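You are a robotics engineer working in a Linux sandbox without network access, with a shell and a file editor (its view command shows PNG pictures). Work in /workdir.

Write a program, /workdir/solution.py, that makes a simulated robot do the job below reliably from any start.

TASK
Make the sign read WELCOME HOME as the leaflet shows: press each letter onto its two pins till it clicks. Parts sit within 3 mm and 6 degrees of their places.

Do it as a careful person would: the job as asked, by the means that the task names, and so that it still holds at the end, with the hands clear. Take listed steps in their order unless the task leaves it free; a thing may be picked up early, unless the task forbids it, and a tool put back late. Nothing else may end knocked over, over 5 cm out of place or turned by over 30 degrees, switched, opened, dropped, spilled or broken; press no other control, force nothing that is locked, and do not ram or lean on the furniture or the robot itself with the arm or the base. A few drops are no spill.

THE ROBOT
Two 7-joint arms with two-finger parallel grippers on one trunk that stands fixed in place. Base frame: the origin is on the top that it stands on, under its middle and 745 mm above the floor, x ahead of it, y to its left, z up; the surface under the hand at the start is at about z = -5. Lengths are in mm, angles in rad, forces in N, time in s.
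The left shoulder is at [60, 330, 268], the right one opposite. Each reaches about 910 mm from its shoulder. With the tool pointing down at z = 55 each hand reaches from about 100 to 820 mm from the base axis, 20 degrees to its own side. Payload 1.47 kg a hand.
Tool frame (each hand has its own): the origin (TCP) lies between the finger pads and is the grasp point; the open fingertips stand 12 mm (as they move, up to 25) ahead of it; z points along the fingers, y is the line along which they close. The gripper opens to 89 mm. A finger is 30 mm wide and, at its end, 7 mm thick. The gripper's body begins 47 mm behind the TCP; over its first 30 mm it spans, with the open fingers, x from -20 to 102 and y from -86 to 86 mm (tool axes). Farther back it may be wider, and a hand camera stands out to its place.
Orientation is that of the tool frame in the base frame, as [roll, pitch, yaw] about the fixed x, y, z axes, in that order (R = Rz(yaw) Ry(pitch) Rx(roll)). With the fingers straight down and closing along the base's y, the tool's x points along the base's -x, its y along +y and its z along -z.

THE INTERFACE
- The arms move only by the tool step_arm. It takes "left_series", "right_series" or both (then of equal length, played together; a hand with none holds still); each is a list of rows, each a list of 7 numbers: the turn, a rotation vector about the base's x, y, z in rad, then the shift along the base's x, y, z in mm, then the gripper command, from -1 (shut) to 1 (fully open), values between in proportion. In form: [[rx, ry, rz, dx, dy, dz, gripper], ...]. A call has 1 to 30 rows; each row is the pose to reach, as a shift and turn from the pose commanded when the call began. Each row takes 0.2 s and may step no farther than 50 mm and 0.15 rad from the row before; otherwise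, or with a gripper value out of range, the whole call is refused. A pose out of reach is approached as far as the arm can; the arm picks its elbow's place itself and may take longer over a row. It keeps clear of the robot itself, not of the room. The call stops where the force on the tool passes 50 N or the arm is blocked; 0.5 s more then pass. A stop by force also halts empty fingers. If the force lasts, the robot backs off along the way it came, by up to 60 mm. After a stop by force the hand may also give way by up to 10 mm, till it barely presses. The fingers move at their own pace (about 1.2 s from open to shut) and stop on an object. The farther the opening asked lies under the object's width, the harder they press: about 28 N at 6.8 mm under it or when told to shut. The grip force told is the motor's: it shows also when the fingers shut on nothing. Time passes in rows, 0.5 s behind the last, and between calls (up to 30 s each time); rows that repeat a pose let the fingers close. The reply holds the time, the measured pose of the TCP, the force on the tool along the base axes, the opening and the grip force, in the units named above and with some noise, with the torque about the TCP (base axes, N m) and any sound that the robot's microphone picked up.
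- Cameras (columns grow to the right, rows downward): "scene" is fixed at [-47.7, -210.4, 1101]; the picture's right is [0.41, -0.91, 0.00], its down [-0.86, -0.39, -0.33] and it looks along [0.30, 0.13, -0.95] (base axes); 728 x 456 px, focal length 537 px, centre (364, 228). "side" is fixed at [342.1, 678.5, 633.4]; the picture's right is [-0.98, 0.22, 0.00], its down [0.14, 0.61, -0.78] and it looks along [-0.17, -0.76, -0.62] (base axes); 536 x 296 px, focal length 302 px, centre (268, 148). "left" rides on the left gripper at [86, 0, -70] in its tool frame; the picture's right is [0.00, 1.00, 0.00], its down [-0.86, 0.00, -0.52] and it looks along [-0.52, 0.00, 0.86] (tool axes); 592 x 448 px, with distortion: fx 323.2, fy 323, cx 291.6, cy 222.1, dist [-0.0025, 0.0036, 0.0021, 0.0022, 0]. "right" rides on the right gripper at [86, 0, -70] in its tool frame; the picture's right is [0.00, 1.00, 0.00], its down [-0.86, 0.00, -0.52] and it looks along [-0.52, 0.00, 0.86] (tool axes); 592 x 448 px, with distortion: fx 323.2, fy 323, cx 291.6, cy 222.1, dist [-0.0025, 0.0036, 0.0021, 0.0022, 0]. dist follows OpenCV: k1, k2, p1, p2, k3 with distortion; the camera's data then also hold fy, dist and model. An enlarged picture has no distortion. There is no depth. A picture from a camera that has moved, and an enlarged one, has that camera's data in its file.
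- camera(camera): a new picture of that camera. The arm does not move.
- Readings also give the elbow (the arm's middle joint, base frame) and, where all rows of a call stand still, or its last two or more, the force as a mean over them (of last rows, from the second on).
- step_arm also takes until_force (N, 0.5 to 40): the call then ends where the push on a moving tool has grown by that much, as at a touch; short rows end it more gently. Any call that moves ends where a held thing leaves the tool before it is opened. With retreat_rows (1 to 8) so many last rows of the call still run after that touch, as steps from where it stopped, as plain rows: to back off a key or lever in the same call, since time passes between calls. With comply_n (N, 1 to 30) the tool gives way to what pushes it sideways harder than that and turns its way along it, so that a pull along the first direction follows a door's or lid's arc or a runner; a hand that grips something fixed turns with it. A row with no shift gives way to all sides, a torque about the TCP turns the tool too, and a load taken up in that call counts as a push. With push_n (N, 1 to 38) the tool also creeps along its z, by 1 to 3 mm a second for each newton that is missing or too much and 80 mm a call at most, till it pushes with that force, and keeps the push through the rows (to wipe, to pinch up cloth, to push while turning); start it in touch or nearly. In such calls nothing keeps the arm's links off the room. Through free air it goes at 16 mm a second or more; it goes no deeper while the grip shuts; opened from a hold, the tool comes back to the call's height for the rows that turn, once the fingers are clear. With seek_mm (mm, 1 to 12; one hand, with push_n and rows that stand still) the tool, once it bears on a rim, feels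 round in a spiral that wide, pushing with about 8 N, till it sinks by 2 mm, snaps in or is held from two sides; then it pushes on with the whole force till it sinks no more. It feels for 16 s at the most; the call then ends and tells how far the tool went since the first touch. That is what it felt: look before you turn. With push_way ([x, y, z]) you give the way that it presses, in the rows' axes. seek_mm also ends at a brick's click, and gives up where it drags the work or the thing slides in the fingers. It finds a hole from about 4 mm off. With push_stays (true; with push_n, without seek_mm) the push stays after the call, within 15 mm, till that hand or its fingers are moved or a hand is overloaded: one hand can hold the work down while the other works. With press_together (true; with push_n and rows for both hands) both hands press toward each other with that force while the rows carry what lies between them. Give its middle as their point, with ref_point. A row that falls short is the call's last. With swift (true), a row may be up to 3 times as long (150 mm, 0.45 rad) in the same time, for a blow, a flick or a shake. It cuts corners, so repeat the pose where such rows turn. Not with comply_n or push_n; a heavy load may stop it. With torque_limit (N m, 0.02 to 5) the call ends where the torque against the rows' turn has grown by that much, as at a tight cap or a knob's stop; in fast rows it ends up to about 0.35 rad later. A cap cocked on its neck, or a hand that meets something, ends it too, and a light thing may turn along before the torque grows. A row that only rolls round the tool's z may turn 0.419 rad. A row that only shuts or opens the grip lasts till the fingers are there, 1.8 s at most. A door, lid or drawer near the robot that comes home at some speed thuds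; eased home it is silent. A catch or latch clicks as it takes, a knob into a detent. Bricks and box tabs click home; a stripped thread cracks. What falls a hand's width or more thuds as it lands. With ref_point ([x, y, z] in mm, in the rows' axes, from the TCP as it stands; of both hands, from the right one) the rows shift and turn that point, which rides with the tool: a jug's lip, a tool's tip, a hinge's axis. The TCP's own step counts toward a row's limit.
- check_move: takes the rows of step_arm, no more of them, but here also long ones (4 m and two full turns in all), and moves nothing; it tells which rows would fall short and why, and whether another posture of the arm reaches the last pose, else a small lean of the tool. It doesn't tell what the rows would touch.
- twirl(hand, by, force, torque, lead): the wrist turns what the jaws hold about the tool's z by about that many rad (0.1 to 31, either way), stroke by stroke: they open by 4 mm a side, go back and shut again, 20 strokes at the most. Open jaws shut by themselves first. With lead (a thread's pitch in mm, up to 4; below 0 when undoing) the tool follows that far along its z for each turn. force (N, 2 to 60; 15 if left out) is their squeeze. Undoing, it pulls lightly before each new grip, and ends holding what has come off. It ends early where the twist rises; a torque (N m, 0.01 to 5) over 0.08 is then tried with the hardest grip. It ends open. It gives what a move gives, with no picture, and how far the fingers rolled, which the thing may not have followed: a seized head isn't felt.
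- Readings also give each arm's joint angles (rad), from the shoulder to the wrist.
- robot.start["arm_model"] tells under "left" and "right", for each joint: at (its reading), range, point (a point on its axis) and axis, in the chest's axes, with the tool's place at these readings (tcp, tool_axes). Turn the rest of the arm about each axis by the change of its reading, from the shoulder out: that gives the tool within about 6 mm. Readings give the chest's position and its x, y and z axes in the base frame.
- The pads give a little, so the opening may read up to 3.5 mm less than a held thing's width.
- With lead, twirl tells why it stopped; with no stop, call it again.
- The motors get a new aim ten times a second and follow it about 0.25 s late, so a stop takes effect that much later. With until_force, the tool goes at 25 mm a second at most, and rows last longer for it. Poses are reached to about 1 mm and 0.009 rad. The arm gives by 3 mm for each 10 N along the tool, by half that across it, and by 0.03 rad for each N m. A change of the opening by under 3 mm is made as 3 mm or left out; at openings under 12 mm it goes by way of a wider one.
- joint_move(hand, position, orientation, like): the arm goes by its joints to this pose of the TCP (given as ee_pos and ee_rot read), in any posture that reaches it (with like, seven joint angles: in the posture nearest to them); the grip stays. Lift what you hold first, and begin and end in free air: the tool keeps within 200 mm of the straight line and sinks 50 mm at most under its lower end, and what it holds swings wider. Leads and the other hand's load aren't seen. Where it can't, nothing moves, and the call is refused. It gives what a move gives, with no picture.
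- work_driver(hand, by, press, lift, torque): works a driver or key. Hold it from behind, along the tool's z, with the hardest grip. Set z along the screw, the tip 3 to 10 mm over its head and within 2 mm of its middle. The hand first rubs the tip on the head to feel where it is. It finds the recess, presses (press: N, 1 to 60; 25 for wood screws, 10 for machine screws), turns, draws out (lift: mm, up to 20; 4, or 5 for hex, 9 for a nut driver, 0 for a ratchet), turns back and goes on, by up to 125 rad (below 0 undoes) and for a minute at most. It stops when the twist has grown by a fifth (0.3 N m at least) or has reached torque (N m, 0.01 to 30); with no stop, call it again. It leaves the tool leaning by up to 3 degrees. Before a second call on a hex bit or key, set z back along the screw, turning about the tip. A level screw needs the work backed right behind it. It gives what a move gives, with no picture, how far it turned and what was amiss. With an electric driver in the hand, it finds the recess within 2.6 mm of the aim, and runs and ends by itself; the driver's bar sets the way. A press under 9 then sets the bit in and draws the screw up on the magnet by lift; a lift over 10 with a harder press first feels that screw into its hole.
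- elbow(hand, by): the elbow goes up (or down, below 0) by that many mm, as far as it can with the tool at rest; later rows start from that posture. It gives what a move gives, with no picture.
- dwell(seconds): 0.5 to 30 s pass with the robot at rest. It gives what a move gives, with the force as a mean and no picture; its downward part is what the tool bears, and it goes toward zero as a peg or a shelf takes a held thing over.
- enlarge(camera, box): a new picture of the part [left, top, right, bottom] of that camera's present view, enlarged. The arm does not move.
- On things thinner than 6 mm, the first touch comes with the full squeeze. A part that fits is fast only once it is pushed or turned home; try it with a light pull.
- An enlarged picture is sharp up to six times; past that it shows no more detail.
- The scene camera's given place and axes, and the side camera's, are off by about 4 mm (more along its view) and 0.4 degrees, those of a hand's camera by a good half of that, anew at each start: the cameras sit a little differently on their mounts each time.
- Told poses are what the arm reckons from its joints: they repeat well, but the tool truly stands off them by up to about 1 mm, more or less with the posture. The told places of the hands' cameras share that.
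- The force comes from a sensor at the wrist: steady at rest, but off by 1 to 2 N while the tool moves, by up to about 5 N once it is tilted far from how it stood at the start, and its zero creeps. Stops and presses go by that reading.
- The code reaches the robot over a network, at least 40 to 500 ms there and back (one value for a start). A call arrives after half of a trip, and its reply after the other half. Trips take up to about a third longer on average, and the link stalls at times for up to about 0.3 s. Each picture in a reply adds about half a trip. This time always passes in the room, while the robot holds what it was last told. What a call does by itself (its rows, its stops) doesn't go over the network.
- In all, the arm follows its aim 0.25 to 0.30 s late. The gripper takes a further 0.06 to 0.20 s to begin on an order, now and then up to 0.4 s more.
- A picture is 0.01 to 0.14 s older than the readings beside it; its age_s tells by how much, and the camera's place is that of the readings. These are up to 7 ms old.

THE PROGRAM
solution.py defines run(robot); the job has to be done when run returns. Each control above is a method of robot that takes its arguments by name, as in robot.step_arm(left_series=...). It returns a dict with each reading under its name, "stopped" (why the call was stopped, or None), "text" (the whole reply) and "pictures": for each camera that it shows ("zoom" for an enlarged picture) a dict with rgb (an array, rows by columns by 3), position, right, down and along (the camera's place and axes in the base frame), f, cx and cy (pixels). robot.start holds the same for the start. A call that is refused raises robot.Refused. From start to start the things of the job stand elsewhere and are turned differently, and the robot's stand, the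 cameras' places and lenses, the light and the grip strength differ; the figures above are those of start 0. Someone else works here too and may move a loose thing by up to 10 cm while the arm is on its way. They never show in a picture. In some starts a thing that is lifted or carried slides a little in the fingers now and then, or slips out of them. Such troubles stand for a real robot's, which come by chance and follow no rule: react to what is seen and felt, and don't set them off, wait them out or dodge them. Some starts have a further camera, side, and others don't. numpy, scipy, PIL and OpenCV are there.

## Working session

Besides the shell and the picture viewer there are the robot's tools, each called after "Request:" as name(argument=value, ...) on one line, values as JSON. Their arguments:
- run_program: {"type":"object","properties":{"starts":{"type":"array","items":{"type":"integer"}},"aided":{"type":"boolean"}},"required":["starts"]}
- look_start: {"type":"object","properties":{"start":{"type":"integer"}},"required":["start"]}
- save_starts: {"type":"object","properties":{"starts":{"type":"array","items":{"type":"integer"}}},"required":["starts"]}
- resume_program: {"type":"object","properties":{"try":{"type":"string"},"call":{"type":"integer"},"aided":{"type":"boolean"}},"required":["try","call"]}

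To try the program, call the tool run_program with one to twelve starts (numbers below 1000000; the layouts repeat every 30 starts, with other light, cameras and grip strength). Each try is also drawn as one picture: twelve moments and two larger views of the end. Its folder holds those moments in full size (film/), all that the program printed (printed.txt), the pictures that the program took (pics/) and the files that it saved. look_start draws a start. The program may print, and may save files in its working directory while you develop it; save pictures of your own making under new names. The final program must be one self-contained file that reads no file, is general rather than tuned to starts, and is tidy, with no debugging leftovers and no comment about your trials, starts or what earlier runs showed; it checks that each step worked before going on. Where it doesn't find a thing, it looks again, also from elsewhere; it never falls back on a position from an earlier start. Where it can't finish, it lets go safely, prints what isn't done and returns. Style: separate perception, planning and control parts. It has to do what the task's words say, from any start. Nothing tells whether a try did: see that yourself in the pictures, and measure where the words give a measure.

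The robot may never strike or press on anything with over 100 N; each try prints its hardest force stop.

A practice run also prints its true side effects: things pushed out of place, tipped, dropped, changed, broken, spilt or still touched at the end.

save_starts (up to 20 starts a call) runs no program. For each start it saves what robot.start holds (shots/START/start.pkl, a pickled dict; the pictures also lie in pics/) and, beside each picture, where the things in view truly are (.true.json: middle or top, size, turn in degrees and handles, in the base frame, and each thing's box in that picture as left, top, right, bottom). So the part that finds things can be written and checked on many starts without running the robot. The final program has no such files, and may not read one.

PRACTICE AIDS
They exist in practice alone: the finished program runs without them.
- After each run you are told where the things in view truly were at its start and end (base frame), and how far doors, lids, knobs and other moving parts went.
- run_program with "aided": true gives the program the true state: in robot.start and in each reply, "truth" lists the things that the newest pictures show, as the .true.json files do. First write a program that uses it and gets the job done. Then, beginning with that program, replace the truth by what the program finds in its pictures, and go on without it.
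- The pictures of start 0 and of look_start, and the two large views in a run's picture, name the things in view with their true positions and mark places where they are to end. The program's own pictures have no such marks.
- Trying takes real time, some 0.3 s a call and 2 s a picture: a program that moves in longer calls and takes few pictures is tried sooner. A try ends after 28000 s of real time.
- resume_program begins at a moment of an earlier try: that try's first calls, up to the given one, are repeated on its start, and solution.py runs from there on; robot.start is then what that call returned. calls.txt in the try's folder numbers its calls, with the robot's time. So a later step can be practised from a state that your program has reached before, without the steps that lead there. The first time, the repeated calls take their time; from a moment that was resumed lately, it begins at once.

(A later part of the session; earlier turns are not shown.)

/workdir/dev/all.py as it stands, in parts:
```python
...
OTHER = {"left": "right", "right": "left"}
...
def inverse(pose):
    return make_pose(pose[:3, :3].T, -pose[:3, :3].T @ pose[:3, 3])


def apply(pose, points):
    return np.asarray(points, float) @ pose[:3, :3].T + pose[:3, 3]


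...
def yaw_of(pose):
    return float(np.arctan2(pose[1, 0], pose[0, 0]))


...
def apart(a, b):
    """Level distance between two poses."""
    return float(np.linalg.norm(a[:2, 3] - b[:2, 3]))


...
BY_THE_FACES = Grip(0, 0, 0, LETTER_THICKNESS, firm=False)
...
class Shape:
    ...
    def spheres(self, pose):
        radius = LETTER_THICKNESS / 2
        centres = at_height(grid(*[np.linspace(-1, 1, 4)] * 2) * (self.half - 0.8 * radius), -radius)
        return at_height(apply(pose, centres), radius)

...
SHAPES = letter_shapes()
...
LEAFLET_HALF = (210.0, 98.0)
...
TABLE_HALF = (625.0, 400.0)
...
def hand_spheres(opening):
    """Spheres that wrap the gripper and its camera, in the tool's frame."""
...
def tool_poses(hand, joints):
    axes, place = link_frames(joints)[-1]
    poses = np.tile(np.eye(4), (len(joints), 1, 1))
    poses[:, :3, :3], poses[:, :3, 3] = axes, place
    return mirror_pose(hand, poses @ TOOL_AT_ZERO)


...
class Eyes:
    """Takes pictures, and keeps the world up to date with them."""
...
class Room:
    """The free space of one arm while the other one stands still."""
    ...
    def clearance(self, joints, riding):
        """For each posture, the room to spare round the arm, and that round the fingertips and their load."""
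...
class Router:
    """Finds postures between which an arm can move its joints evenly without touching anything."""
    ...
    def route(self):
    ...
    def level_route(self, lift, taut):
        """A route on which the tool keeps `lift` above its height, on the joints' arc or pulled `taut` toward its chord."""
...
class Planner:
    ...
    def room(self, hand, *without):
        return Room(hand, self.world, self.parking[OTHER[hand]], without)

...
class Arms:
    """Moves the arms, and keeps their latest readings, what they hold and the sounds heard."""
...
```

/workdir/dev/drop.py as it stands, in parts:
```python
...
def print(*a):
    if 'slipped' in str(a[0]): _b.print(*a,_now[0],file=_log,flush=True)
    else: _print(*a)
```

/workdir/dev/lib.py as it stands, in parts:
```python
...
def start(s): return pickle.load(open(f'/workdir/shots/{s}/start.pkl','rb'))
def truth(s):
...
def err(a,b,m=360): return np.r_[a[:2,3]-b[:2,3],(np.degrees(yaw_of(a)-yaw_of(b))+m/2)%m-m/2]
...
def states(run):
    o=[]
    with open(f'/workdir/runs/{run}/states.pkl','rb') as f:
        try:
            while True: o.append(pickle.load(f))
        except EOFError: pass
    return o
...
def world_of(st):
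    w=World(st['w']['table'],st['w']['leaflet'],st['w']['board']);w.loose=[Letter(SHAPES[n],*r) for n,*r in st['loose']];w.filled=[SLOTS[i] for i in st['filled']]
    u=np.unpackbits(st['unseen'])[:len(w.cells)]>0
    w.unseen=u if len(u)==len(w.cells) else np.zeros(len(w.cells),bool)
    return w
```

```bash
cd /workdir && cat src/21_scene.py src/22_pins.py; cd dev; cat > t32.py <<'E'
from lib import *
class R: pass
for s in map(int,sys.argv[2:]):
    r=R();r.start=start(s);t=truth(s)
    if sys.argv[1]=='noside': del r.start['pictures']['side']
    t0=time.time()
    try: e=Eyes(r,Arms(r))
    except Trouble as x: print(s,'FAIL',x);continue
    w=e.world;bad=[l.shape.name for l in w.loose if min([apart(l.pose,P) for n,P in t['letters'] if n==l.shape.name],default=99)>15]
    print(s,'B',err(w.board,t['board'],180).round(),'L',err(w.leaflet,t['leaflet']).round(),'T',w.table[:2,3].round(),round(np.degrees(yaw_of(w.table))),'n',len(w.loose),'bad',bad,f'{time.time()-t0:.0f}s',flush=True)
E
export OMP_NUM_THREADS=1 OPENBLAS_NUM_THREADS=1; (python3 t32.py side $(seq 100 139) > a.txt 2>&1 & python3 t32.py noside $(seq 100 139) > b.txt 2>&1; wait); paste a.txt b.txt | sed 's/\. / /g; s/  */ /g'
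```

```text
def contrast(views, tones, inner, outer, places, full):
    """For each (x, y, yaw), how well the inner points outdo the outer ones in tone.

    A pair counts as 1 at most, which it reaches where the tones differ by `full` in each view.
    """
    scores = np.zeros(len(places))
    for yaw in np.unique(places[:, 2]):
        chosen = places[:, 2] == yaw
        points = at_height(places[chosen, :2])[:, None] + np.r_[inner, outer] @ rot_z(yaw).T
        total = seen = 0.0
        for view, tone in zip(views, tones):
            pixels = np.clip(view.project(points) + 1.5, 0, view.size + 1).astype(int)
            values = tone[pixels[..., 1], pixels[..., 0]]
            gain = np.clip((values[:, :len(inner)] - values[:, len(inner):]) / full, -1, 1)
            total, seen = total + np.nan_to_num(gain), seen + np.isfinite(gain)
        scores[chosen] = (total / (seen + 0.5)).mean(1)
    return scores


def find_rectangle(views, weights, full, plane, half, places, step, finest=3.0):
    """The pose, near one of the given (x, y, yaw), at which a rectangle in `plane` stands out best."""
    tones = [np.pad(view.tone(weights), 1, constant_values=np.nan) for view in views]
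    points, normals = edge_samples(rectangle(*half), sum(half) / 20)
    nearby = grid(*[np.arange(-2, 3)] * 3) * (0.5, 0.5, 0.5 / max(half))
    while True:
        gap = max(0.75 * step, 1.3 * finest)
        inner, outer = (apply(plane, at_height(points + side * gap * normals)) for side in (-1, 1))
        scores = contrast(views, tones, inner, outer, places, full)
        if step < finest:
            x, y, yaw = places[scores.argmax()]
            return shift(x, y, 0, yaw), float(scores.max())
        best = places[np.argsort(-scores)[:12]]
        places, step = np.unique((best[:, None] + step * nearby).reshape(-1, 3).round(6), axis=0), step / 2


def places_about(pose, xs, ys, degrees):
    spots = apply(pose, at_height(grid(xs, ys)))[:, :2]
    return np.concatenate([at_height(spots, yaw_of(pose) + yaw) for yaw in np.radians(degrees)])


def find_leaflet(views, level, near=None):
    """The leaflet's pose and how well it shows, from the outline of its pale sheet."""
    if near is None:
        places = places_about(np.eye(4), range(300, 821, 24), range(-520, 521, 24), range(-150, -29, 6))
    else:
        places = places_about(near, range(-16, 17, 8), range(-16, 17, 8), (-2, 0, 2))
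    steps = (24, 3.0) if near is None else (8, 1.1)
    half = (LEAFLET_HALF[0], LEAFLET_LENGTH / 2)
    pose, score = find_rectangle(views, PALENESS, 0.7, shift(z=level) @ SHEET, half, places, *steps)
    return shift(z=level) @ pose, score


def find_table(views, leaflet):
    """The pose of the table, at whose back the leaflet stands, from the outline of its top."""
    places = places_about(leaflet, range(-384, 385, 24), range(-300, -150, 24), range(-10, 11, 2))
    pose, score = find_rectangle(views, WARMTH, 0.15, shift(z=leaflet[2, 3]), TABLE_HALF, places, 24)
    return shift(z=leaflet[2, 3]) @ pose, score


def find_board(views, table):
    """The board's pose but for half a turn, from the outline of its teal face."""
    places = places_about(table, range(-420, 421, 24), range(-320, 321, 24), range(-90, 90, 6))
    level = table[2, 3] + BOARD_THICKNESS
    half = np.subtract(BOARD_HALF, BORDER_WIDTH)
    pose, score = find_rectangle(views, COOLNESS, 0.9, shift(z=level + 1), half, places, 24)
    return shift(z=level) @ pose, score


def finger_edges(opening):
    """Points, tangents and directions toward the dark side of the fingers' outlines."""
    tip, pad = finger_reach(opening), opening / 2
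    rows = [((x, pad, tip), (1, 0, 0), (0, 1, -1)) for x in np.arange(-11, 12)]
    rows += [((14.9, pad + y, tip), (0, 1, 0), (-1, 0, -1)) for y in np.arange(3.5, 5.9, 0.3)]
    rows += [((14.9, pad + 7.3, tip - z), (0, 0, 1), (-1, -1, 0)) for z in np.arange(3, 13)]
    rows += [((-15.07, pad, tip - z), (0, 0, 1), (1, 1, 0)) for z in np.arange(4, 28, 1.5)]
    return np.concatenate([rows, np.array(rows) * (1, -1, 1)]).transpose(1, 0, 2)


def mount_correction(picture, tool, opening):
    """How a hand camera truly sits on its mount, going by its view of its own fingers."""
    view, edges = View(picture), finger_edges(opening)
    grey = cv2.GaussianBlur(view.rgb.mean(2), (0, 0), 0.7)
    seen, support = fit_edges(view, grey, tool, lambda _: edges, (3, 3, 3, 0.004, 0.004, 0.004),
                              (20, 12, 8, 4, 2, 2))
    return inverse(view.pose) @ tool @ inverse(seen) @ view.pose, support


def pin_outline(view, foot):
    """Middle and area, in pixels, of the outline of a pin that stands at a point."""
    moments = cv2.moments(cv2.convexHull(view.project(foot + PIN_HULL).astype(np.float32)))
    area = max(moments["m00"], 1e-6)
    return np.array([moments["m10"], moments["m01"]]) / area, area


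def find_pins(view, level):
    """The feet of the pins that stand free against the teal face, which is taken to lie at `level`."""
    nearest = view.scale(view.on_plane((view.size[0] / 2, 0), level))
    width = 2 * int(7 * max(nearest, view.scale(view.on_plane(view.size / 2, level)))) + 3
    smooth = cv2.GaussianBlur(view.rgb, (0, 0), max(0.6, 0.015 * width))
    ground, blue = cv2.medianBlur(smooth.astype(np.uint8), width).astype(np.float32), np.float32([-0.3, 0, 1])
    lack = 1 - np.minimum(smooth, ground + np.float32([255, 255, 8])) @ blue / np.maximum(ground @ blue, 4)
    teal = (smooth[..., 2] > 1.15 * smooth[..., 0]) & (smooth[..., 1] > 1.15 * smooth[..., 0])
    count, labels, stats, _ = cv2.connectedComponentsWithStats((lack > 0.35).astype(np.uint8))
    margin, feet = max(2, width // 10), []
    for k in range(1, count):
        left, top, wide, high, area = stats[k]
        if area < 6 or not view.holds(np.array([(left, top), (left + wide, top + high)]), margin).all():
            continue
        part = np.s_[top - margin:top + high + margin, left - margin:left + wide + margin]
        away = ndimage.distance_transform_edt(labels[part] != k)
        ring = (away > margin - 1) & (away <= margin)
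        if teal[part][ring].mean() < 0.85:
            continue
        floor, peak = np.median(lack[part][ring]), np.percentile(lack[part][away == 0], 70)
        weights = np.clip(((lack[part] - floor) / max(peak - floor, 0.1) - 0.3) / 0.4, 0, 1) * (away < margin)
        if weights.sum() < 4:
            continue
        middle = np.array(ndimage.center_of_mass(weights))[::-1] + (left - margin, top - margin)
        foot = view.on_plane(middle, level + PIN_HEIGHT / 2) - (0, 0, PIN_HEIGHT / 2)
        expected, expected_area = pin_outline(view, foot)
        if 0.6 < weights.sum() / (expected_area + 8) < 1.6:
            feet.append(view.on_plane(2 * middle - expected, level + PIN_HEIGHT / 2) - (0, 0, PIN_HEIGHT / 2))
    return np.array(feet).reshape(-1, 3)


def match_pins(view, feet, board, pins, turns, within):
    """The board's pose that puts most pins on the feet seen, and how many those are.

    The search covers the given turns and a shift of up to `within` where the feet stand.
    """
    best = (0, 0.0, board)
    for yaw in turns:
        turned = board @ shift(yaw=yaw)
        offsets = feet[:, None, :2] - apply(turned, pins)[:, :2]
        trials = offsets[np.linalg.norm(offsets, axis=2) < within]
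        misses = np.linalg.norm(offsets - trials[:, None, None], axis=3).min(2, initial=99.0)
        for trial, miss in zip(trials, misses):
            merit = np.maximum(1 - (miss / 8) ** 2, 0).sum() - 0.001 * np.linalg.norm(trial)
            if merit > best[1]:
                best = (int((miss < 6).sum()), merit, shift(*trial) @ turned)
    return best[2], best[0]


def fit_pins(view, feet, board, pins, weights, spread):
    """Refines the board's place, height and turn; `spread` is how far the last two may be off.

    Returns the pose and, for each pin, how far the nearest foot stands from it.
    """
    def pose(change):
        return shift(*change[:3]) @ board @ shift(yaw=change[3])

    def offsets(change):
        raised = view.eye + (feet - view.eye) * (view.eye[2] - board[2, 3] - change[2]) / (view.eye[2] - feet[:, 2:])
        away = (raised - apply(pose(change), pins)[:, None])[..., :2]
        return away[np.arange(len(pins)), np.linalg.norm(away, axis=2).argmin(1)]

    change = np.zeros(4)
    for limit in (8.0, 3.0):
        trust = (weights * (np.linalg.norm(offsets(change), axis=1) < limit))[:, None] / 0.2
        change = optimize.least_squares(lambda c: np.r_[(offsets(c) * trust).ravel(), c / (50, 50, *spread)],
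                                        change, loss="soft_l1", x_scale=(1, 1, 1, 0.01)).x
    return pose(change), np.linalg.norm(offsets(change), axis=1)


100 B [ 8 -2 0.] L [ 8 -6 0.] T [301 135.] -84 n 10 bad [] 3s	100 B [ 6 -2 1.] L [ 8 -6 -0.] T [307 137.] -82 n 10 bad [] 3s
101 B [1 5 0.] L [ 6 1 -0.] T [ 297 -265.] -96 n 11 bad [] 4s	101 B [2 5 1.] L [ 6 1 -0.] T [ 294 -263.] -96 n 11 bad [] 3s
102 B [4 1 1.] L [ 6 1 -0.] T [ 345 -191.] -84 n 9 bad [] 3s	102 B [4 2 1.] L [6 2 0.] T [ 344 -189.] -84 n 9 bad [] 3s
103 B [ 4 1 -0.] L [ 6 -1 -1.] T [227 -26.] -88 n 11 bad [] 3s	103 B [ 4 0 -0.] L [4 2 0.] T [225 -25.] -88 n 11 bad [] 3s
104 B [ 4 -4 -0.] L [ 0 2 -0.] T [330 -89.] -89 n 9 bad [] 3s	104 B [ 3 -6 0.] L [ 3 -4 -1.] T [ 332 -101.] -89 n 9 bad [] 3s
105 B [ 1 -1 -0.] L [4 0 1.] T [ 363 -205.] -86 n 10 bad [] 3s	105 B [-0 1 -1.] L [1 0 0.] T [ 355 -204.] -85 n 10 bad [] 3s
106 B [-2 3 0.] L [-2 0 0.] T [335 -75.] -87 n 9 bad [] 3s	106 B [-1 4 -0.] L [1 2 0.] T [333 -77.] -87 n 9 bad [] 3s
107 B [-3 3 0.] L [-4 -3 -1.] T [324 5.] -89 n 10 bad [] 3s	107 B [-3 3 0.] L [ 0 2 -1.] T [326 6.] -89 n 10 bad [] 3s
108 B [-2 -3 -0.] L [ 3 -6 -0.] T [314 23.] -86 n 10 bad [] 3s	108 B [-2 -4 -0.] L [ 3 -6 -0.] T [316 16.] -87 n 10 bad [] 3s
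109 B [4 2 0.] L [ 6 -3 -0.] T [339 -83.] -89 n 11 bad [] 3s	109 B [4 1 0.] L [ 6 0 -0.] T [339 -80.] -88 n 11 bad [] 3s
110 B [-2 7 -0.] L [-2 8 1.] T [302 -76.] -90 n 10 bad [] 3s	110 B [-3 4 -0.] L [-2 4 -1.] T [293 -80.] -91 n 10 bad [] 3s
111 B [-0 -1 -1.] L [ 6 1 -0.] T [ 309 -126.] -91 n 11 bad [] 3s	111 B [5 1 1.] L [ 8 1 -0.] T [ 311 -120.] -93 n 11 bad [] 3s
112 B [-0 -2 0.] L [ 3 -3 0.] T [ 324 -116.] -93 n 11 bad [] 3s	112 B [ 1 -4 -0.] L [ 3 -3 0.] T [ 329 -118.] -93 n 11 bad [] 3s
113 B [-2 -1 0.] L [ 2 -1 0.] T [322 -21.] -86 n 10 bad [] 3s	113 B [-1 -1 -0.] L [ 2 -1 0.] T [318 -14.] -87 n 10 bad [] 3s
114 B [-2 -7 0.] L [ 2 -2 -0.] T [263 -66.] -87 n 10 bad [] 3s	114 B [-2 -7 0.] L [ 2 -2 -0.] T [267 -56.] -87 n 10 bad [] 2s
115 B [ 8 -6 0.] L [12 -7 -0.] T [310 10.] -88 n 9 bad [] 3s	115 B [ 9 -7 -0.] L [ 1 -2 0.] T [310 9.] -88 n 9 bad [] 3s
116 B [-11 3 -0.] L [ 1 -2 0.] T [ 322 -122.] -96 n 7 bad [] 3s	116 B [-11 4 -0.] L [2 0 0.] T [ 321 -119.] -96 n 7 bad [] 2s
117 B [-2 2 -0.] L [ 6 2 -0.] T [ 355 -140.] -84 n 11 bad [] 3s	117 B [-2 1 -0.] L [-0 2 0.] T [ 345 -146.] -85 n 11 bad [] 2s
118 B [-11 4 -0.] L [3 0 1.] T [288 -18.] -95 n 11 bad [] 3s	118 B [-11 3 -0.] L [-8 5 1.] T [287 -17.] -95 n 11 bad [] 2s
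119 B [-0 11 -0.] L [ 3 -1 -1.] T [341 -50.] -84 n 9 bad [] 3s	119 B [-0 12 -0.] L [ 4 -1 -0.] T [343 -39.] -84 n 9 bad [] 2s
120 B [ 3 -0 0.] L [ 4 -4 -1.] T [ 274 -164.] -96 n 9 bad ['E', 'M'] 3s	120 B [ 5 16 0.] L [ 3 1 -0.] T [ 273 -164.] -96 n 9 bad ['E', 'M'] 2s
121 B [ 3 -3 0.] L [ 4 -1 -1.] T [327 166.] -89 n 9 bad [] 3s	121 B [-1 14 1.] L [ 6 18 -0.] T [327 164.] -89 n 9 bad [] 2s
122 B [-0 -9 -1.] L [ 0 -1 -0.] T [ 325 -100.] -85 n 10 bad [] 3s	122 B [-1 -9 -0.] L [-1 4 -0.] T [ 335 -101.] -84 n 10 bad [] 2s
123 B [ 1 -2 -0.] L [ 3 -4 -1.] T [296 -59.] -97 n 8 bad [] 3s	123 B [ 1 -2 0.] L [ 3 -4 -1.] T [296 -60.] -97 n 8 bad [] 2s
124 B [-15 -2 1.] L [ 3 -0 1.] T [ 333 -101.] -90 n 11 bad ['O', 'E', 'E', 'M'] 3s	124 B [-15 -2 1.] L [ 0 -0 0.] T [ 338 -110.] -89 n 11 bad ['O', 'E', 'E', 'M'] 2s
125 B [-0 1 0.] L [ 3 0 -0.] T [ 329 -116.] -96 n 11 bad [] 3s	125 B [-0 3 0.] L [ 2 2 -0.] T [328 -82.] -96 n 11 bad [] 2s
126 B [ 3 -1 0.] L [ 6 -1 0.] T [334 -70.] -85 n 11 bad [] 4s	126 B [ 4 -2 0.] L [ 7 -1 -0.] T [332 -73.] -85 n 11 bad [] 3s
127 B [11 2 0.] L [12 5 -1.] T [292 72.] -89 n 11 bad [] 3s	127 B [11 3 0.] L [12 5 -0.] T [292 72.] -89 n 11 bad [] 3s
128 B [-5 -7 0.] L [ 2 -1 1.] T [ 287 -176.] -98 n 10 bad ['C', 'E'] 3s	128 B [-11 -6 1.] L [-9 0 0.] T [ 288 -179.] -97 n 10 bad ['C', 'E'] 3s
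129 B [-0 1 -0.] L [6 0 0.] T [ 313 -215.] -91 n 10 bad [] 3s	129 B [-4 2 0.] L [ 4 2 -1.] T [ 314 -214.] -91 n 10 bad [] 3s
130 B [-3 -2 -0.] L [ 0 -6 -1.] T [314 49.] -83 n 8 bad [] 3s	130 B [-2 -2 0.] L [ 0 -4 -0.] T [309 44.] -84 n 8 bad [] 2s
131 B [-5 3 2.] L [-10 2 -0.] T [ 292 -261.] -96 n 10 bad [] 4s	131 B [-5 4 3.] L [-11 2 -0.] T [ 273 -261.] -96 n 10 bad [] 3s
132 B [-6 -2 1.] L [-3 -0 0.] T [ 338 -193.] -84 n 11 bad [] 3s	132 B [-6 -1 1.] L [ 4 2 -1.] T [ 348 -192.] -85 n 11 bad [] 3s
133 B [-1 -2 -0.] L [ 1 -2 -0.] T [225 -29.] -88 n 11 bad [] 3s	133 B [ 0 -2 -0.] L [ 2 -2 -0.] T [223 -29.] -89 n 11 bad [] 2s
134 B [ 3 -1 -1.] L [ 4 -0 -0.] T [ 337 -105.] -89 n 10 bad [] 3s	134 B [ 3 -0 -1.] L [ 4 -0 -1.] T [ 333 -105.] -89 n 10 bad [] 2s
135 B [-3 3 -0.] L [ 1 -4 1.] T [ 359 -206.] -85 n 8 bad [] 3s	135 B [-3 -3 -0.] L [ 1 -4 1.] T [ 359 -215.] -85 n 8 bad [] 3s
136 B [ 3 -6 0.] L [ 1 -1 0.] T [341 -80.] -87 n 9 bad ['E'] 3s	136 B [ 4 -11 0.] L [ 1 -1 1.] T [340 -80.] -87 n 9 bad ['E'] 3s
137 B [-2 4 1.] L [3 0 0.] T [329 7.] -88 n 10 bad [] 3s	137 B [-2 3 0.] L [ 2 0 -0.] T [327 11.] -89 n 10 bad [] 3s
138 B [-1 2 -0.] L [ 3 -2 0.] T [311 9.] -86 n 10 bad [] 3s	138 B [ 0 1 -0.] L [ 3 0 -1.] T [313 16.] -87 n 10 bad [] 3s
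139 B [11 -2 1.] L [ 0 0 -0.] T [339 -92.] -89 n 11 bad [] 3s	139 B [11 -1 0.] L [ 0 0 -1.] T [336 -90.] -89 n 11 bad [] 3s
```

```bash
cd /workdir && for r in runs/01[579]_*; do [ -f $r/log.txt ] || continue; grep -v "   jm" $r/log.txt | awk -v r=$r '/^ pick/{ if(p) print r, "REPICK", substr(p,1,40), "->", substr($0,1,40); p=$0} /  grip/{p=""}' ; done | head -40
```

```text
runs/015_start0 REPICK  pick [ 107.57 -456.86   11.32] -4 right ->  pick [ 107.57 -456.86   11.32] -4 right
runs/015_start0 REPICK  pick [ 107.57 -456.86   11.32] -4 right ->  pick [ 107.57 -456.86   11.32] -4 right
runs/015_start0 REPICK  pick [ 107.57 -456.86   11.32] -4 right ->  pick [ 107.57 -456.86   11.32] -4 right
runs/015_start0 REPICK  pick [ 107.57 -456.86   11.32] -4 right ->  pick [ 107.57 -456.86   11.32] -4 right
runs/015_start0 REPICK  pick [  11.98 -234.92   12.26] 44 right ->  pick [   9.11 -238.61   10.56] 44 right
runs/015_start0 REPICK  pick [   9.11 -238.61   10.56] 44 right ->  pick [   9.25 -238.7    10.57] 44 right
runs/015_start1 REPICK  pick [135.37 225.5   11.35] 170 left 1  ->  pick [187.51 243.03  14.87] 171 right 1
runs/015_start1 REPICK  pick [153.09 363.36  16.26] -12 left 1  ->  pick [153.09 363.36  16.26] -12 left 0 
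runs/015_start1 REPICK  pick [153.09 363.36  16.26] -12 left 0  ->  pick [153.09 363.36  16.26] -12 left 1 
runs/015_start1 REPICK  pick [153.09 363.36  16.26] -12 left 1  ->  pick [153.09 363.36  16.26] -12 left 1 
runs/015_start1 REPICK  pick [153.09 363.36  16.26] -12 left 1  ->  pick [153.09 363.36  16.26] -12 left 1 
runs/015_start1 REPICK  pick [153.09 363.36  16.26] -12 left 1  ->  pick [152.57 365.35  15.39] -12 left 1 
runs/015_start1 REPICK  pick [152.57 365.35  15.39] -12 left 1  ->  pick [152.57 365.35  15.39] -12 left 1 
runs/015_start1 REPICK  pick [152.57 365.35  15.39] -12 left 1  ->  pick [152.64 365.05  15.09] -12 left 1 
runs/015_start1 REPICK  pick [152.64 365.05  15.09] -12 left 1  ->  pick [152.64 365.05  15.09] -12 left 1 
runs/015_start1 REPICK  pick [152.64 365.05  15.09] -12 left 1  ->  pick [152.53 365.13  15.08] -12 left 1 
runs/015_start1 REPICK  pick [152.53 365.13  15.08] -12 left 1  ->  pick [152.62 365.29  15.46] -12 left 1 
runs/015_start1 REPICK  pick [152.62 365.29  15.46] -12 left 1  ->  pick [152.62 365.29  15.46] -12 left 1 
runs/015_start1 REPICK  pick [152.62 365.29  15.46] -12 left 1  ->  pick [152.62 365.29  15.46] -12 left 0 
runs/015_start1 REPICK  pick [152.62 365.29  15.46] -12 left 0  ->  pick [152.62 365.29  15.46] -12 left 1 
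runs/015_start1 REPICK  pick [152.62 365.29  15.46] -12 left 1  ->  pick [152.62 365.29  15.46] -12 left 0 
runs/015_start1 REPICK  pick [152.62 365.29  15.46] -12 left 0  ->  pick [152.62 365.29  15.46] -12 left 1 
runs/015_start1 REPICK  pick [152.62 365.29  15.46] -12 left 1  ->  pick [151.78 365.1   15.19] -12 left 1 
runs/015_start1 REPICK  pick [151.78 365.1   15.19] -12 left 1  ->  pick [152.83 365.43  15.77] -12 left 1 
runs/015_start1 REPICK  pick [152.83 365.43  15.77] -12 left 1  ->  pick [151.76 364.97  15.4 ] -12 left 0 
runs/015_start1 REPICK  pick [151.76 364.97  15.4 ] -12 left 0  ->  pick [151.76 364.97  15.4 ] -12 left 1 
runs/015_start13 REPICK  pick [ -34.23 -221.74   11.56] -157 rig ->  pick [ -36.12 -220.2    13.51] -158 rig
runs/015_start13 REPICK  pick [ -36.12 -220.2    13.51] -158 rig ->  pick [ -36.12 -220.2    13.51] -158 rig
runs/015_start13 REPICK  pick [ -36.12 -220.2    13.51] -158 rig ->  pick [173.01 250.83  11.52] 168 left 1 
runs/015_start13 REPICK  pick [ -34.45 -220.34   15.07] -158 lef ->  pick [180.73 340.18  14.8 ] -100 left 1
runs/015_start13 REPICK  pick [180.73 340.18  14.8 ] -100 left 1 ->  pick [ -34.45 -220.34   15.07] -158 rig
runs/015_start13 REPICK  pick [ -34.45 -220.34   15.07] -158 rig ->  pick [ -36.51 -220.14   14.  ] -158 rig
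runs/015_start13 REPICK  pick [ -36.51 -220.14   14.  ] -158 rig ->  pick [ -36.51 -220.14   14.  ] -158 rig
runs/015_start13 REPICK  pick [ -36.51 -220.14   14.  ] -158 rig ->  pick [ -36.51 -220.14   14.  ] -158 rig
runs/015_start13 REPICK  pick [ -36.51 -220.14   14.  ] -158 rig ->  pick [180.73 340.18  14.8 ] -100 left 1
runs/015_start13 REPICK  pick [180.73 340.18  14.8 ] -100 left 1 ->  pick [ -36.51 -220.14   14.  ] -158 rig
runs/015_start13 REPICK  pick [ -36.51 -220.14   14.  ] -158 rig ->  pick [ -36.51 -220.14   14.  ] -158 rig
runs/015_start13 REPICK  pick [ -36.51 -220.14   14.  ] -158 rig ->  pick [ -36.51 -220.14   14.  ] -158 lef
runs/015_start13 REPICK  pick [ -36.51 -220.14   14.  ] -158 lef ->  pick [399.81 390.71  14.13] -24 left 0 
runs/015_start13 REPICK  pick [ -31.   -220.85   13.5 ] -157 rig ->  pick [ -36.65 -220.31   14.11] -158 lef
```

```bash
cd /workdir && for r in runs/019_* runs/017_start{3,6,7,11,13,17,21,24,28}; do [ -f $r/log.txt ] || continue; grep -v "   jm" $r/log.txt | awk -v r=$r '/^ pick/{ if(p) print r, substr(p,7,34), "->", substr($0,7,34); p=$0} /  grip/{p=""}' | head -3; done | head -20; cd dev; cat > t33.py <<'E'
from lib import *
class R: pass
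for s in (120,124,128,136):
    r=R();r.start=start(s);t=truth(s);w=Eyes(r,Arms(r)).world
    print(s,[(l.shape.name,*min((round(apart(l.pose,P)),n) for n,P in t['letters'])) for l in w.loose])
E
python3 t33.py; grep -il "moved\|someone" /workdir/runs/019_*/printed.txt | head -3; ls /workdir/runs/019_start20; cat /workdir/runs/019_start20/printed.txt | head
```

```text
runs/019_start15 [481.04 -45.96   8.16] -170 left 0 -> [ 472.13 -102.19    7.78] -168 lef
runs/019_start15 [ 472.13 -102.19    7.78] -168 lef -> [ 466.5  -135.4     7.29] -168 lef
runs/019_start18 [ 285.65 -356.84   11.28] -90 righ -> [ 282.62 -354.76   12.92] -90 righ
runs/019_start23 [383.1  346.89  11.15] 91 left 0 l -> [358.26 397.89  10.65] 86 left 0 l
runs/019_start26 [321.92 174.24  15.  ] 34 left 0 l -> [285.58 220.03  14.29] 37 left 0 l
runs/019_start26 [285.58 220.03  14.29] 37 left 0 l -> [262.3  248.26  14.  ] 36 left 0 l
runs/019_start29 [442.15 326.13  13.24] 116 left 0  -> [479.22 274.69  13.24] 122 left 0 
runs/019_start29 [151.95 191.42  12.24] 17 left 0 l -> [153.63 185.48  12.35] 18 left 0 l
runs/019_start29 [153.63 185.48  12.35] 18 left 0 l -> [153.52 185.26  12.22] 18 left 0 l
runs/019_start39 [22.13 95.01 12.46] -130 left 0 li -> [ 25.3  102.7   12.22] -130 right 
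runs/019_start55 [ 472.53 -533.35   11.59] -25 righ -> [ 457.52 -591.21   10.72] -24 righ
runs/017_start6 [ 263.45 -429.52   12.19] -170 rig -> [227.96 153.66  14.33] -115 right 
runs/017_start7 [337.07 134.69  29.01] -99 right 0 -> [338.17 135.17  27.16] -99 right 0
120 [('L', 1, 'L'), ('C', 0, 'C'), ('E', 1, 'E'), ('H', 1, 'H'), ('O', 1, 'O'), ('M', 14, 'M'), ('E', 15, 'E'), ('E', 18, 'E'), ('M', 19, 'M')]
124 [('O', 1, 'O'), ('L', 2, 'L'), ('E', 3, 'E'), ('W', 2, 'W'), ('H', 1, 'H'), ('C', 1, 'C'), ('O', 18, 'O'), ('E', 19, 'E'), ('E', 17, 'E'), ('M', 12, 'M'), ('M', 17, 'M')]
128 [('E', 4, 'E'), ('O', 2, 'O'), ('H', 1, 'H'), ('M', 2, 'M'), ('E', 14, 'E'), ('C', 17, 'C'), ('L', 11, 'L'), ('E', 15, 'E'), ('M', 9, 'M'), ('W', 12, 'W')]
136 [('C', 3, 'C'), ('M', 1, 'M'), ('M', 7, 'M'), ('E', 2, 'E'), ('O', 3, 'O'), ('E', 15, 'E'), ('H', 14, 'H'), ('E', 10, 'E'), ('L', 10, 'L')]
calls.txt
film
film.png
log.txt
pics
printed.txt
solution.py
start.pkl
states.pkl
L (3w): it slipped out of the fingers. 156.2
L (3w): it does not show in the fingers. 190.8
L (3w): it does not show in the fingers. 193.2
L (3w): it does not show in the fingers. 195.6
RESULT 11 11 737.8
The sign reads WELCOME HOME.
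real 880 cpu 56
```

```bash
cd /workdir/dev && cat > t34.py <<'E'
# collect laden moves from real runs -> cases.pkl
from lib import *
cases=[]
for run in sorted(os.path.basename(f) for p in sys.argv[1:] for f in glob.glob(f'/workdir/runs/{p}_*')):
    S=states(run);calls={round(float(c[1]),1):c[3] for c in (l.split() for l in open(f'/workdir/runs/{run}/calls.txt'))}
    jm=[calls.get(round(b['t'],1))=='joint_move' for b in S[1:]]+[False]
    i=0
    while i<len(S)-1:
        l=S[i]['load']
        if l and jm[i] and abs(S[i+1]['q'][l[1]]-S[i]['q'][l[1]]).max()>.03:
            j=i
            while jm[j] and S[j]['load']: j+=1
            if S[j]['load']: cases.append((run,S[i],S[j]['q'][l[1]]))
            i=j
        else: i+=1
pickle.dump(cases,open('cases.pkl','wb'));print(len(cases))
E
python3 t34.py 017 019; cat > t35.py <<'E'
# replan laden moves; report heights and hazards
from lib import *
cases=pickle.load(open('cases.pkl','rb'));k=int(sys.argv[1]);rows=[]
for n,(run,st,goal) in list(enumerate(cases))[k::2]:
    w=world_of(st);l=st['load'];h=l[1];sh=SHAPES[l[0]]
    r=np.r_[hand_spheres((sh.grips+[BY_THE_FACES])[l[2]].width),sh.spheres(inverse(l[3]))];t0=time.time()
    try: R=[st['q'][h]]+Router(Room(h,w,st['q'][OTHER[h]]),r,st['q'][h],goal,True).route()
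    except Trouble: print(n,run,'NOROUTE');continue
    Q=np.concatenate([np.linspace(a,b,12) for a,b in zip(R,R[1:])]);dt=np.repeat([max(.8,(abs(b-a)*(2,2,2,2,1.3,1.3,1.3)).max()) for a,b in zip(R,R[1:])],12)/12
    TP=tool_poses(h,Q);P=TP[:,:3,3];e=(TABLE_HALF-abs(apply(inverse(w.table),P)[:,:2])).min(1)
    lf=(abs(apply(inverse(w.leaflet),P)[:,:2])-LEAFLET_HALF).max(1);ft=np.minimum(np.linalg.norm(np.c_[P[:,0],abs(P[:,1])]-(60,330),axis=1)-130,np.linalg.norm(P[:,:2],axis=1)-90)
    z=P[:,2]-w.table[2,3]
    row=(dt.sum(),dt@(z>100),dt@(z>140),dt@(lf<30),dt@(ft<20),dt@(e<60),time.time()-t0,len(R)-1);rows.append(row)
    if z.max()>140 or lf.min()<0: print(n,run[2:],sh.name,h[0],P[0].round(),P[-1].round(),'z',z.max().round(),'lf',lf.min().round(),'dq7',(goal-R[0])[6].round(1),len(R))
print('sum time, >100, >140, leaflet, foot, edge, cpu, legs',np.sum(rows,0).round())
E
cat > carry.sh <<'E'
cd /workdir/dev;export OMP_NUM_THREADS=1 OPENBLAS_NUM_THREADS=1; (python3 t35.py 0 > a.txt 2>&1 & python3 t35.py 1 > b.txt 2>&1; wait); cat a.txt b.txt | sed 's/\. / /g; s/  */ /g' | sort -n
E
bash carry.sh
```

```text
349
sum time, >100, >140, leaflet, foot, edge, cpu, legs [591 168 72 31 2 2 39 331.]
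sum time, >100, >140, leaflet, foot, edge, cpu, legs [668 183 84 13 11 3 45 402.]
9 7_start1 M l [153 219 77.] [379 331 77.] z 143.0 lf 82.0 dq7 0.3 14
25 7_start13 E r [ -52 -183 78.] [ 385 -299 78.] z 185.0 lf 46.0 dq7 -0.1 6
28 7_start13 C l [181 425 75.] [267 -56 76.] z 148.0 lf -18.0 dq7 0.9 7
56 7_start21 C l [582 133 66.] [ 418 -163 70.] z 174.0 lf -6.0 dq7 -1.9 4
63 7_start21 E r [ 34 -195 65.] [198 -57 65.] z 185.0 lf 289.0 dq7 -0.3 3
65 7_start24 W r [ 24 -129 74.] [310 29 74.] z 185.0 lf 106.0 dq7 0.5 13
76 7_start24 E r [ 43 -483 76.] [344 214 75.] z 200.0 lf 38.0 dq7 0.7 7
80 7_start24 M l [ 57 177 75.] [160 -97 76.] z 143.0 lf 213.0 dq7 -1.2 12
93 7_start25 O l [275 -80 72.] [151 563 301.] z 306.0 lf 48.0 dq7 0.5 3
94 7_start25 O l [151 563 301.] [273 -77 78.] z 303.0 lf 49.0 dq7 -0.5 3
117 7_start28 M r [ 194 -346 74.] [422 146 75.] z 142.0 lf 5.0 dq7 -0.4 6
119 7_start28 E r [ -34 -191 79.] [419 94 78.] z 150.0 lf 67.0 dq7 -0.6 4
131 7_start3 M r [ 25 -187 68.] [155 -47 67.] z 189.0 lf 309.0 dq7 -0.2 4
160 7_start7 H l [223 349 69.] [ 309 -216 69.] z 141.0 lf 35.0 dq7 0.6 5
167 7_start9 E r [-129 -114 68.] [231 29 68.] z 312.0 lf 104.0 dq7 4.5 5
174 7_start9 H l [299 243 69.] [ 188 -120 68.] z 185.0 lf 18.0 dq7 -0.6 3
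178 017_start9 NOROUTE
179 7_start9 E r [-107 -88 71.] [ 357 -173 72.] z 162.0 lf 155.0 dq7 3.8 4
180 7_start9 E r [ 357 -173 72.] [ 370 -437 182.] z 192.0 lf 156.0 dq7 -1.4 2
181 7_start9 E r [ 151 -563 300.] [ 356 -172 76.] z 307.0 lf 156.0 dq7 2.7 4
182 7_start9 E r [ 357 -172 77.] [ 369 -434 183.] z 191.0 lf 156.0 dq7 -1.4 2
183 7_start9 E r [ 151 -563 300.] [ 355 -175 76.] z 308.0 lf 160.0 dq7 2.5 4
184 7_start9 E l [-239 2 68.] [ 41 -92 70.] z 435.0 lf 22.0 dq7 -0.3 4
186 7_start9 E l [299 256 301.] [ 42 -92 70.] z 308.0 lf -10.0 dq7 0.8 2
187 7_start9 C l [-145 137 67.] [306 -38 71.] z 294.0 lf 38.0 dq7 2.5 5
189 7_start9 O l [225 -86 68.] [-123 117 69.] z 177.0 lf 182.0 dq7 -0.4 5
190 7_start9 M l [318 268 70.] [ 323 -144 71.] z 186.0 lf 11.0 dq7 -3.9 5
192 7_start9 E l [299 256 300.] [ 295 -159 70.] z 308.0 lf -58.0 dq7 0.3 2
193 7_start9 E l [299 256 300.] [ 294 -161 71.] z 307.0 lf -58.0 dq7 0.3 2
194 7_start9 E l [299 256 300.] [-194 -74 71.] z 458.0 lf 77.0 dq7 1.5 4
195 7_start9 E r [-193 -74 68.] [ 294 -160 70.] z 157.0 lf 192.0 dq7 -0.9 4
196 7_start9 E r [ 295 -160 71.] [ 150 -562 300.] z 307.0 lf 192.0 dq7 -1.4 3
197 7_start9 E r [ 151 -563 300.] [ 295 -160 70.] z 308.0 lf 192.0 dq7 1.4 3
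199 7_start9 E r [ 294 -161 73.] [ 344 -415 184.] z 192.0 lf 193.0 dq7 -0.7 2
205 9_start12 O l [135 196 68.] [ 416 -187 68.] z 190.0 lf 93.0 dq7 1.7 12
209 9_start12 O r [ 134 -186 68.] [ 325 -110 69.] z 145.0 lf 155.0 dq7 4.2 14
212 9_start14 W r [ 102 -495 78.] [375 94 80.] z 171.0 lf -29.0 dq7 0.1 15
243 9_start18 E l [ 40 144 76.] [396 -99 76.] z 198.0 lf 68.0 dq7 1.7 12
259 9_start19 E l [646 184 80.] [ 351 -164 81.] z 172.0 lf 20.0 dq7 -4.0 5
260 9_start20 W r [ 208 -393 75.] [383 128 76.] z 193.0 lf -7.0 dq7 1.0 13
271 9_start20 M l [196 216 75.] [ 298 -102 77.] z 192.0 lf 73.0 dq7 -0.6 14
273 9_start23 W r [ 569 -317 74.] [384 131 76.] z 195.0 lf -8.0 dq7 -0.5 5
284 9_start23 E r [ 221 -349 73.] [293 -7 74.] z 199.0 lf 12.0 dq7 5.2 9
286 9_start26 W r [ 226 -410 77.] [369 -15 80.] z 182.0 lf -35.0 dq7 0.4 14
305 9_start27 H r [129 120 75.] [252 -42 76.] z 172.0 lf 275.0 dq7 3.8 3
310 9_start29 W r [ 221 -400 76.] [363 157 77.] z 190.0 lf 69.0 dq7 3.2 13
313 9_start29 C l [151 185 74.] [386 -90 74.] z 195.0 lf 149.0 dq7 0.5 12
345 9_start55 O l [222 333 72.] [274 -80 72.] z 194.0 lf 9.0 dq7 2.1 10
346 9_start55 M r [ 202 -422 73.] [293 -20 73.] z 164.0 lf 5.0 dq7 5.1 14
```

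```bash
cd /workdir/dev && cat > t36.py <<'E'
from lib import *
cases=pickle.load(open('cases.pkl','rb'))
for n in map(int,sys.argv[1:]):
    run,st,goal=cases[n];w=world_of(st);l=st['load'];h=l[1];sh=SHAPES[l[0]]
    r=np.r_[hand_spheres((sh.grips+[BY_THE_FACES])[l[2]].width),sh.spheres(inverse(l[3]))]
    ro=Router(Room(h,w,st['q'][OTHER[h]]),r,st['q'][h],goal,True);R=ro.level_route(0,0);Q=np.concatenate([np.linspace(a,b,8) for a,b in zip(R,R[1:])]);a,t=ro.room.clearance(Q,r)
    print(n,st['q'][h].round(1),goal.round(1),'arm',a.min().round(),a.argmin(),'tips',t.min().round(),t.argmin(),ro.end_spare.round(),'tilt',np.arccos(-tool_poses(h,Q)[:,2,2].max()).round(1))
E
python3 t36.py 9 25 28 56 63 65 76 80 117 119 131 160 205 209 212 243 259 260 271 273 284 286 305 310 313 345 346 | sed 's/  */ /g'
```

```text
9 [ 1.9 -0.5 -0.7 2.9 2.6 -0.7 -1.7] [ 0.1 -0.2 -0.1 2.8 -0. 0.6 -1.4] arm 16.0 0 tips 8.0 7 [15. 24.] tilt 0.6
25 [ 2.1 -0.4 0. 2.9 0.1 1. 0.1] [ 0.1 0.1 -0.1 2.4 0. 1.1 0.1] arm -42.0 7 tips 21.0 20 [19. 42.] tilt 0.4
28 [ 0.5 -0.5 -0.8 2.9 2.6 -0.7 1.8] [ 1.1 0.1 -0. 2.3 0. 0.6 2.7] arm -46.0 23 tips 25.0 38 [16. 24.] tilt 0.7
56 [ 0.4 0.5 -0. 1.9 0. 0.8 1.2] [ 0.9 0.6 0. 1.6 -0. 0.9 -0.7] arm -73.0 14 tips 19.0 33 [10. 19.] tilt 0.0
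63 [ 1.8 -0.4 -0. 3. 0. 1.1 0. ] [ 1.5 0.1 -0.2 2.4 -0.2 1.1 -0.3] arm -39.0 14 tips 42.0 0 [ 9. 44.] tilt 0.5
65 [ 0.3 -0.4 1.2 2.7 -2.5 -0.7 -1.2] [ 0.9 0.2 0.1 2.4 -0. 0.6 -0.6] arm -42.0 5 tips 19.0 34 [22. 23.] tilt 0.7
76 [-1.7 -0.5 -0.1 3. 0. 1.1 0.2] [0.9 0.8 0.1 1.2 0.3 1.3 0.9] arm -82.0 35 tips 29.0 23 [21. 25.] tilt 0.4
80 [ 0. -0.5 1.3 2.7 -2.6 -0.8 2.3] [1.2 0.2 0. 2.3 0.3 0.7 1.1] arm -55.0 6 tips 16.0 34 [17. 25.] tilt 0.8
117 [ 0. -0.5 -0. 3. -0.1 1.1 -0.1] [ 1. 1. -0. 0.9 -0.2 1.6 -0.5] arm -14.0 23 tips 37.0 14 [14. 42.] tilt 0.5
119 [ 2. -0.5 0.1 2.9 0.1 1.1 0.1] [ 1. 0.7 -0. 1.4 -0.2 1.3 -0.5] arm -55.0 12 tips 14.0 31 [20. 45.] tilt 0.4
131 [ 1.9 -0.5 -0.1 3. -0.1 1.1 -0. ] [ 1.3 0. -0. 2.5 -0.1 1. -0.2] arm -52.0 18 tips 46.0 39 [19. 16.] tilt 0.4
160 [ 0. -0.5 0. 3. -0.2 1. -0.3] [1.1 1. 0.1 1. 0.1 1.6 0.3] arm -14.0 21 tips 14.0 31 [35. 17.] tilt 0.4
205 [ 2.2 -0.4 -0.8 2.9 2.6 -0.6 -2.2] [ 1. 0.7 -0. 1.5 0. 0.9 -0.5] arm 18.0 0 tips 14.0 37 [17. 18.] tilt 0.8
209 [ 2.3 -0.4 -0.9 2.8 2.6 -0.6 -2. ] [ 0.7 -0.1 -0. 2.7 -0. 0.6 2.2] arm 27.0 0 tips 17.0 37 [26. 18.] tilt 0.6
212 [-0.1 -0.4 -0.9 2.8 2.6 -0.7 2.4] [ 1. 0.4 -0. 2. 0. 0.8 2.5] arm -40.0 27 tips 23.0 38 [29. 24.] tilt 0.8
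243 [ 0.4 -0.4 1. 2.7 -2.6 -0.7 -2.3] [ 0.9 0.4 0. 1.9 -0. 0.8 -0.6] arm -39.0 4 tips 13.0 33 [18. 18.] tilt 0.8
259 [ 0.3 0.6 -0. 1.6 0. 0.9 2. ] [ 1. 0.5 0. 1.8 -0. 0.8 -2. ] arm -84.0 12 tips 19.0 34 [ 1. 18.] tilt 0.0
260 [ 0.7 -0.4 -0.9 2.8 2.6 -0.7 1.6] [ 0.9 0.5 0. 1.8 -0. 0.8 2.6] arm -41.0 21 tips 21.0 37 [24. 24.] tilt 0.8
271 [ 1.9 -0.4 -1. 2.8 2.6 -0.7 -1.6] [ 1.1 0.3 -0. 2.1 0. 0.7 -2.2] arm 40.0 31 tips 9.0 31 [45. 17.] tilt 0.7
273 [ 0. 0.3 0. 2.1 -0. 0.7 -0.2] [ 0.9 0.5 0. 1.8 -0. 0.8 -0.6] arm -74.0 11 tips 26.0 37 [38. 25.] tilt 0.0
284 [ 1.3 -0.7 -1.1 2.9 2.3 -0.9 -2.7] [ 1. 0. -0. 2.5 0. 0.6 2.5] arm 34.0 0 tips 19.0 39 [33. 18.] tilt 0.8
286 [ 0.9 -0.4 -1. 2.8 2.5 -0.7 -1.1] [ 0.8 0.1 -0. 2.3 0. 0.7 -0.7] arm 16.0 20 tips 23.0 36 [45. 25.] tilt 0.7
305 [ 1.4 0.2 0.1 2.3 -0. 0.7 -1.4] [ 0.9 -0.1 0.1 2.7 0. 0.6 2.4] arm -7.0 5 tips 32.0 39 [ 6. 31.] tilt 0.0
310 [ 0.8 -0.4 -1. 2.8 2.6 -0.7 -0.7] [ 1. 0.5 -0. 1.8 0. 0.8 2.5] arm 21.0 26 tips 20.0 37 [32. 24.] tilt 0.8
313 [ 2.2 -0.4 -0.9 2.8 2.6 -0.7 2. ] [ 0.9 0.4 -0. 2. 0. 0.8 2.6] arm 26.0 0 tips 20.0 35 [25. 24.] tilt 0.7
345 [ 1.3 -0.6 -1. 2.9 2.4 -0.8 -2.7] [ 1.1 0.2 0. 2.3 0. 0.7 -0.5] arm 31.0 0 tips 22.0 36 [30. 24.] tilt 0.8
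346 [ 0.8 -0.5 -1. 2.8 2.5 -0.7 -2.6] [ 1.2 0. -0.3 2.5 0. 0.6 2.5] arm 35.0 0 tips 25.0 39 [34. 24.] tilt 0.7
```

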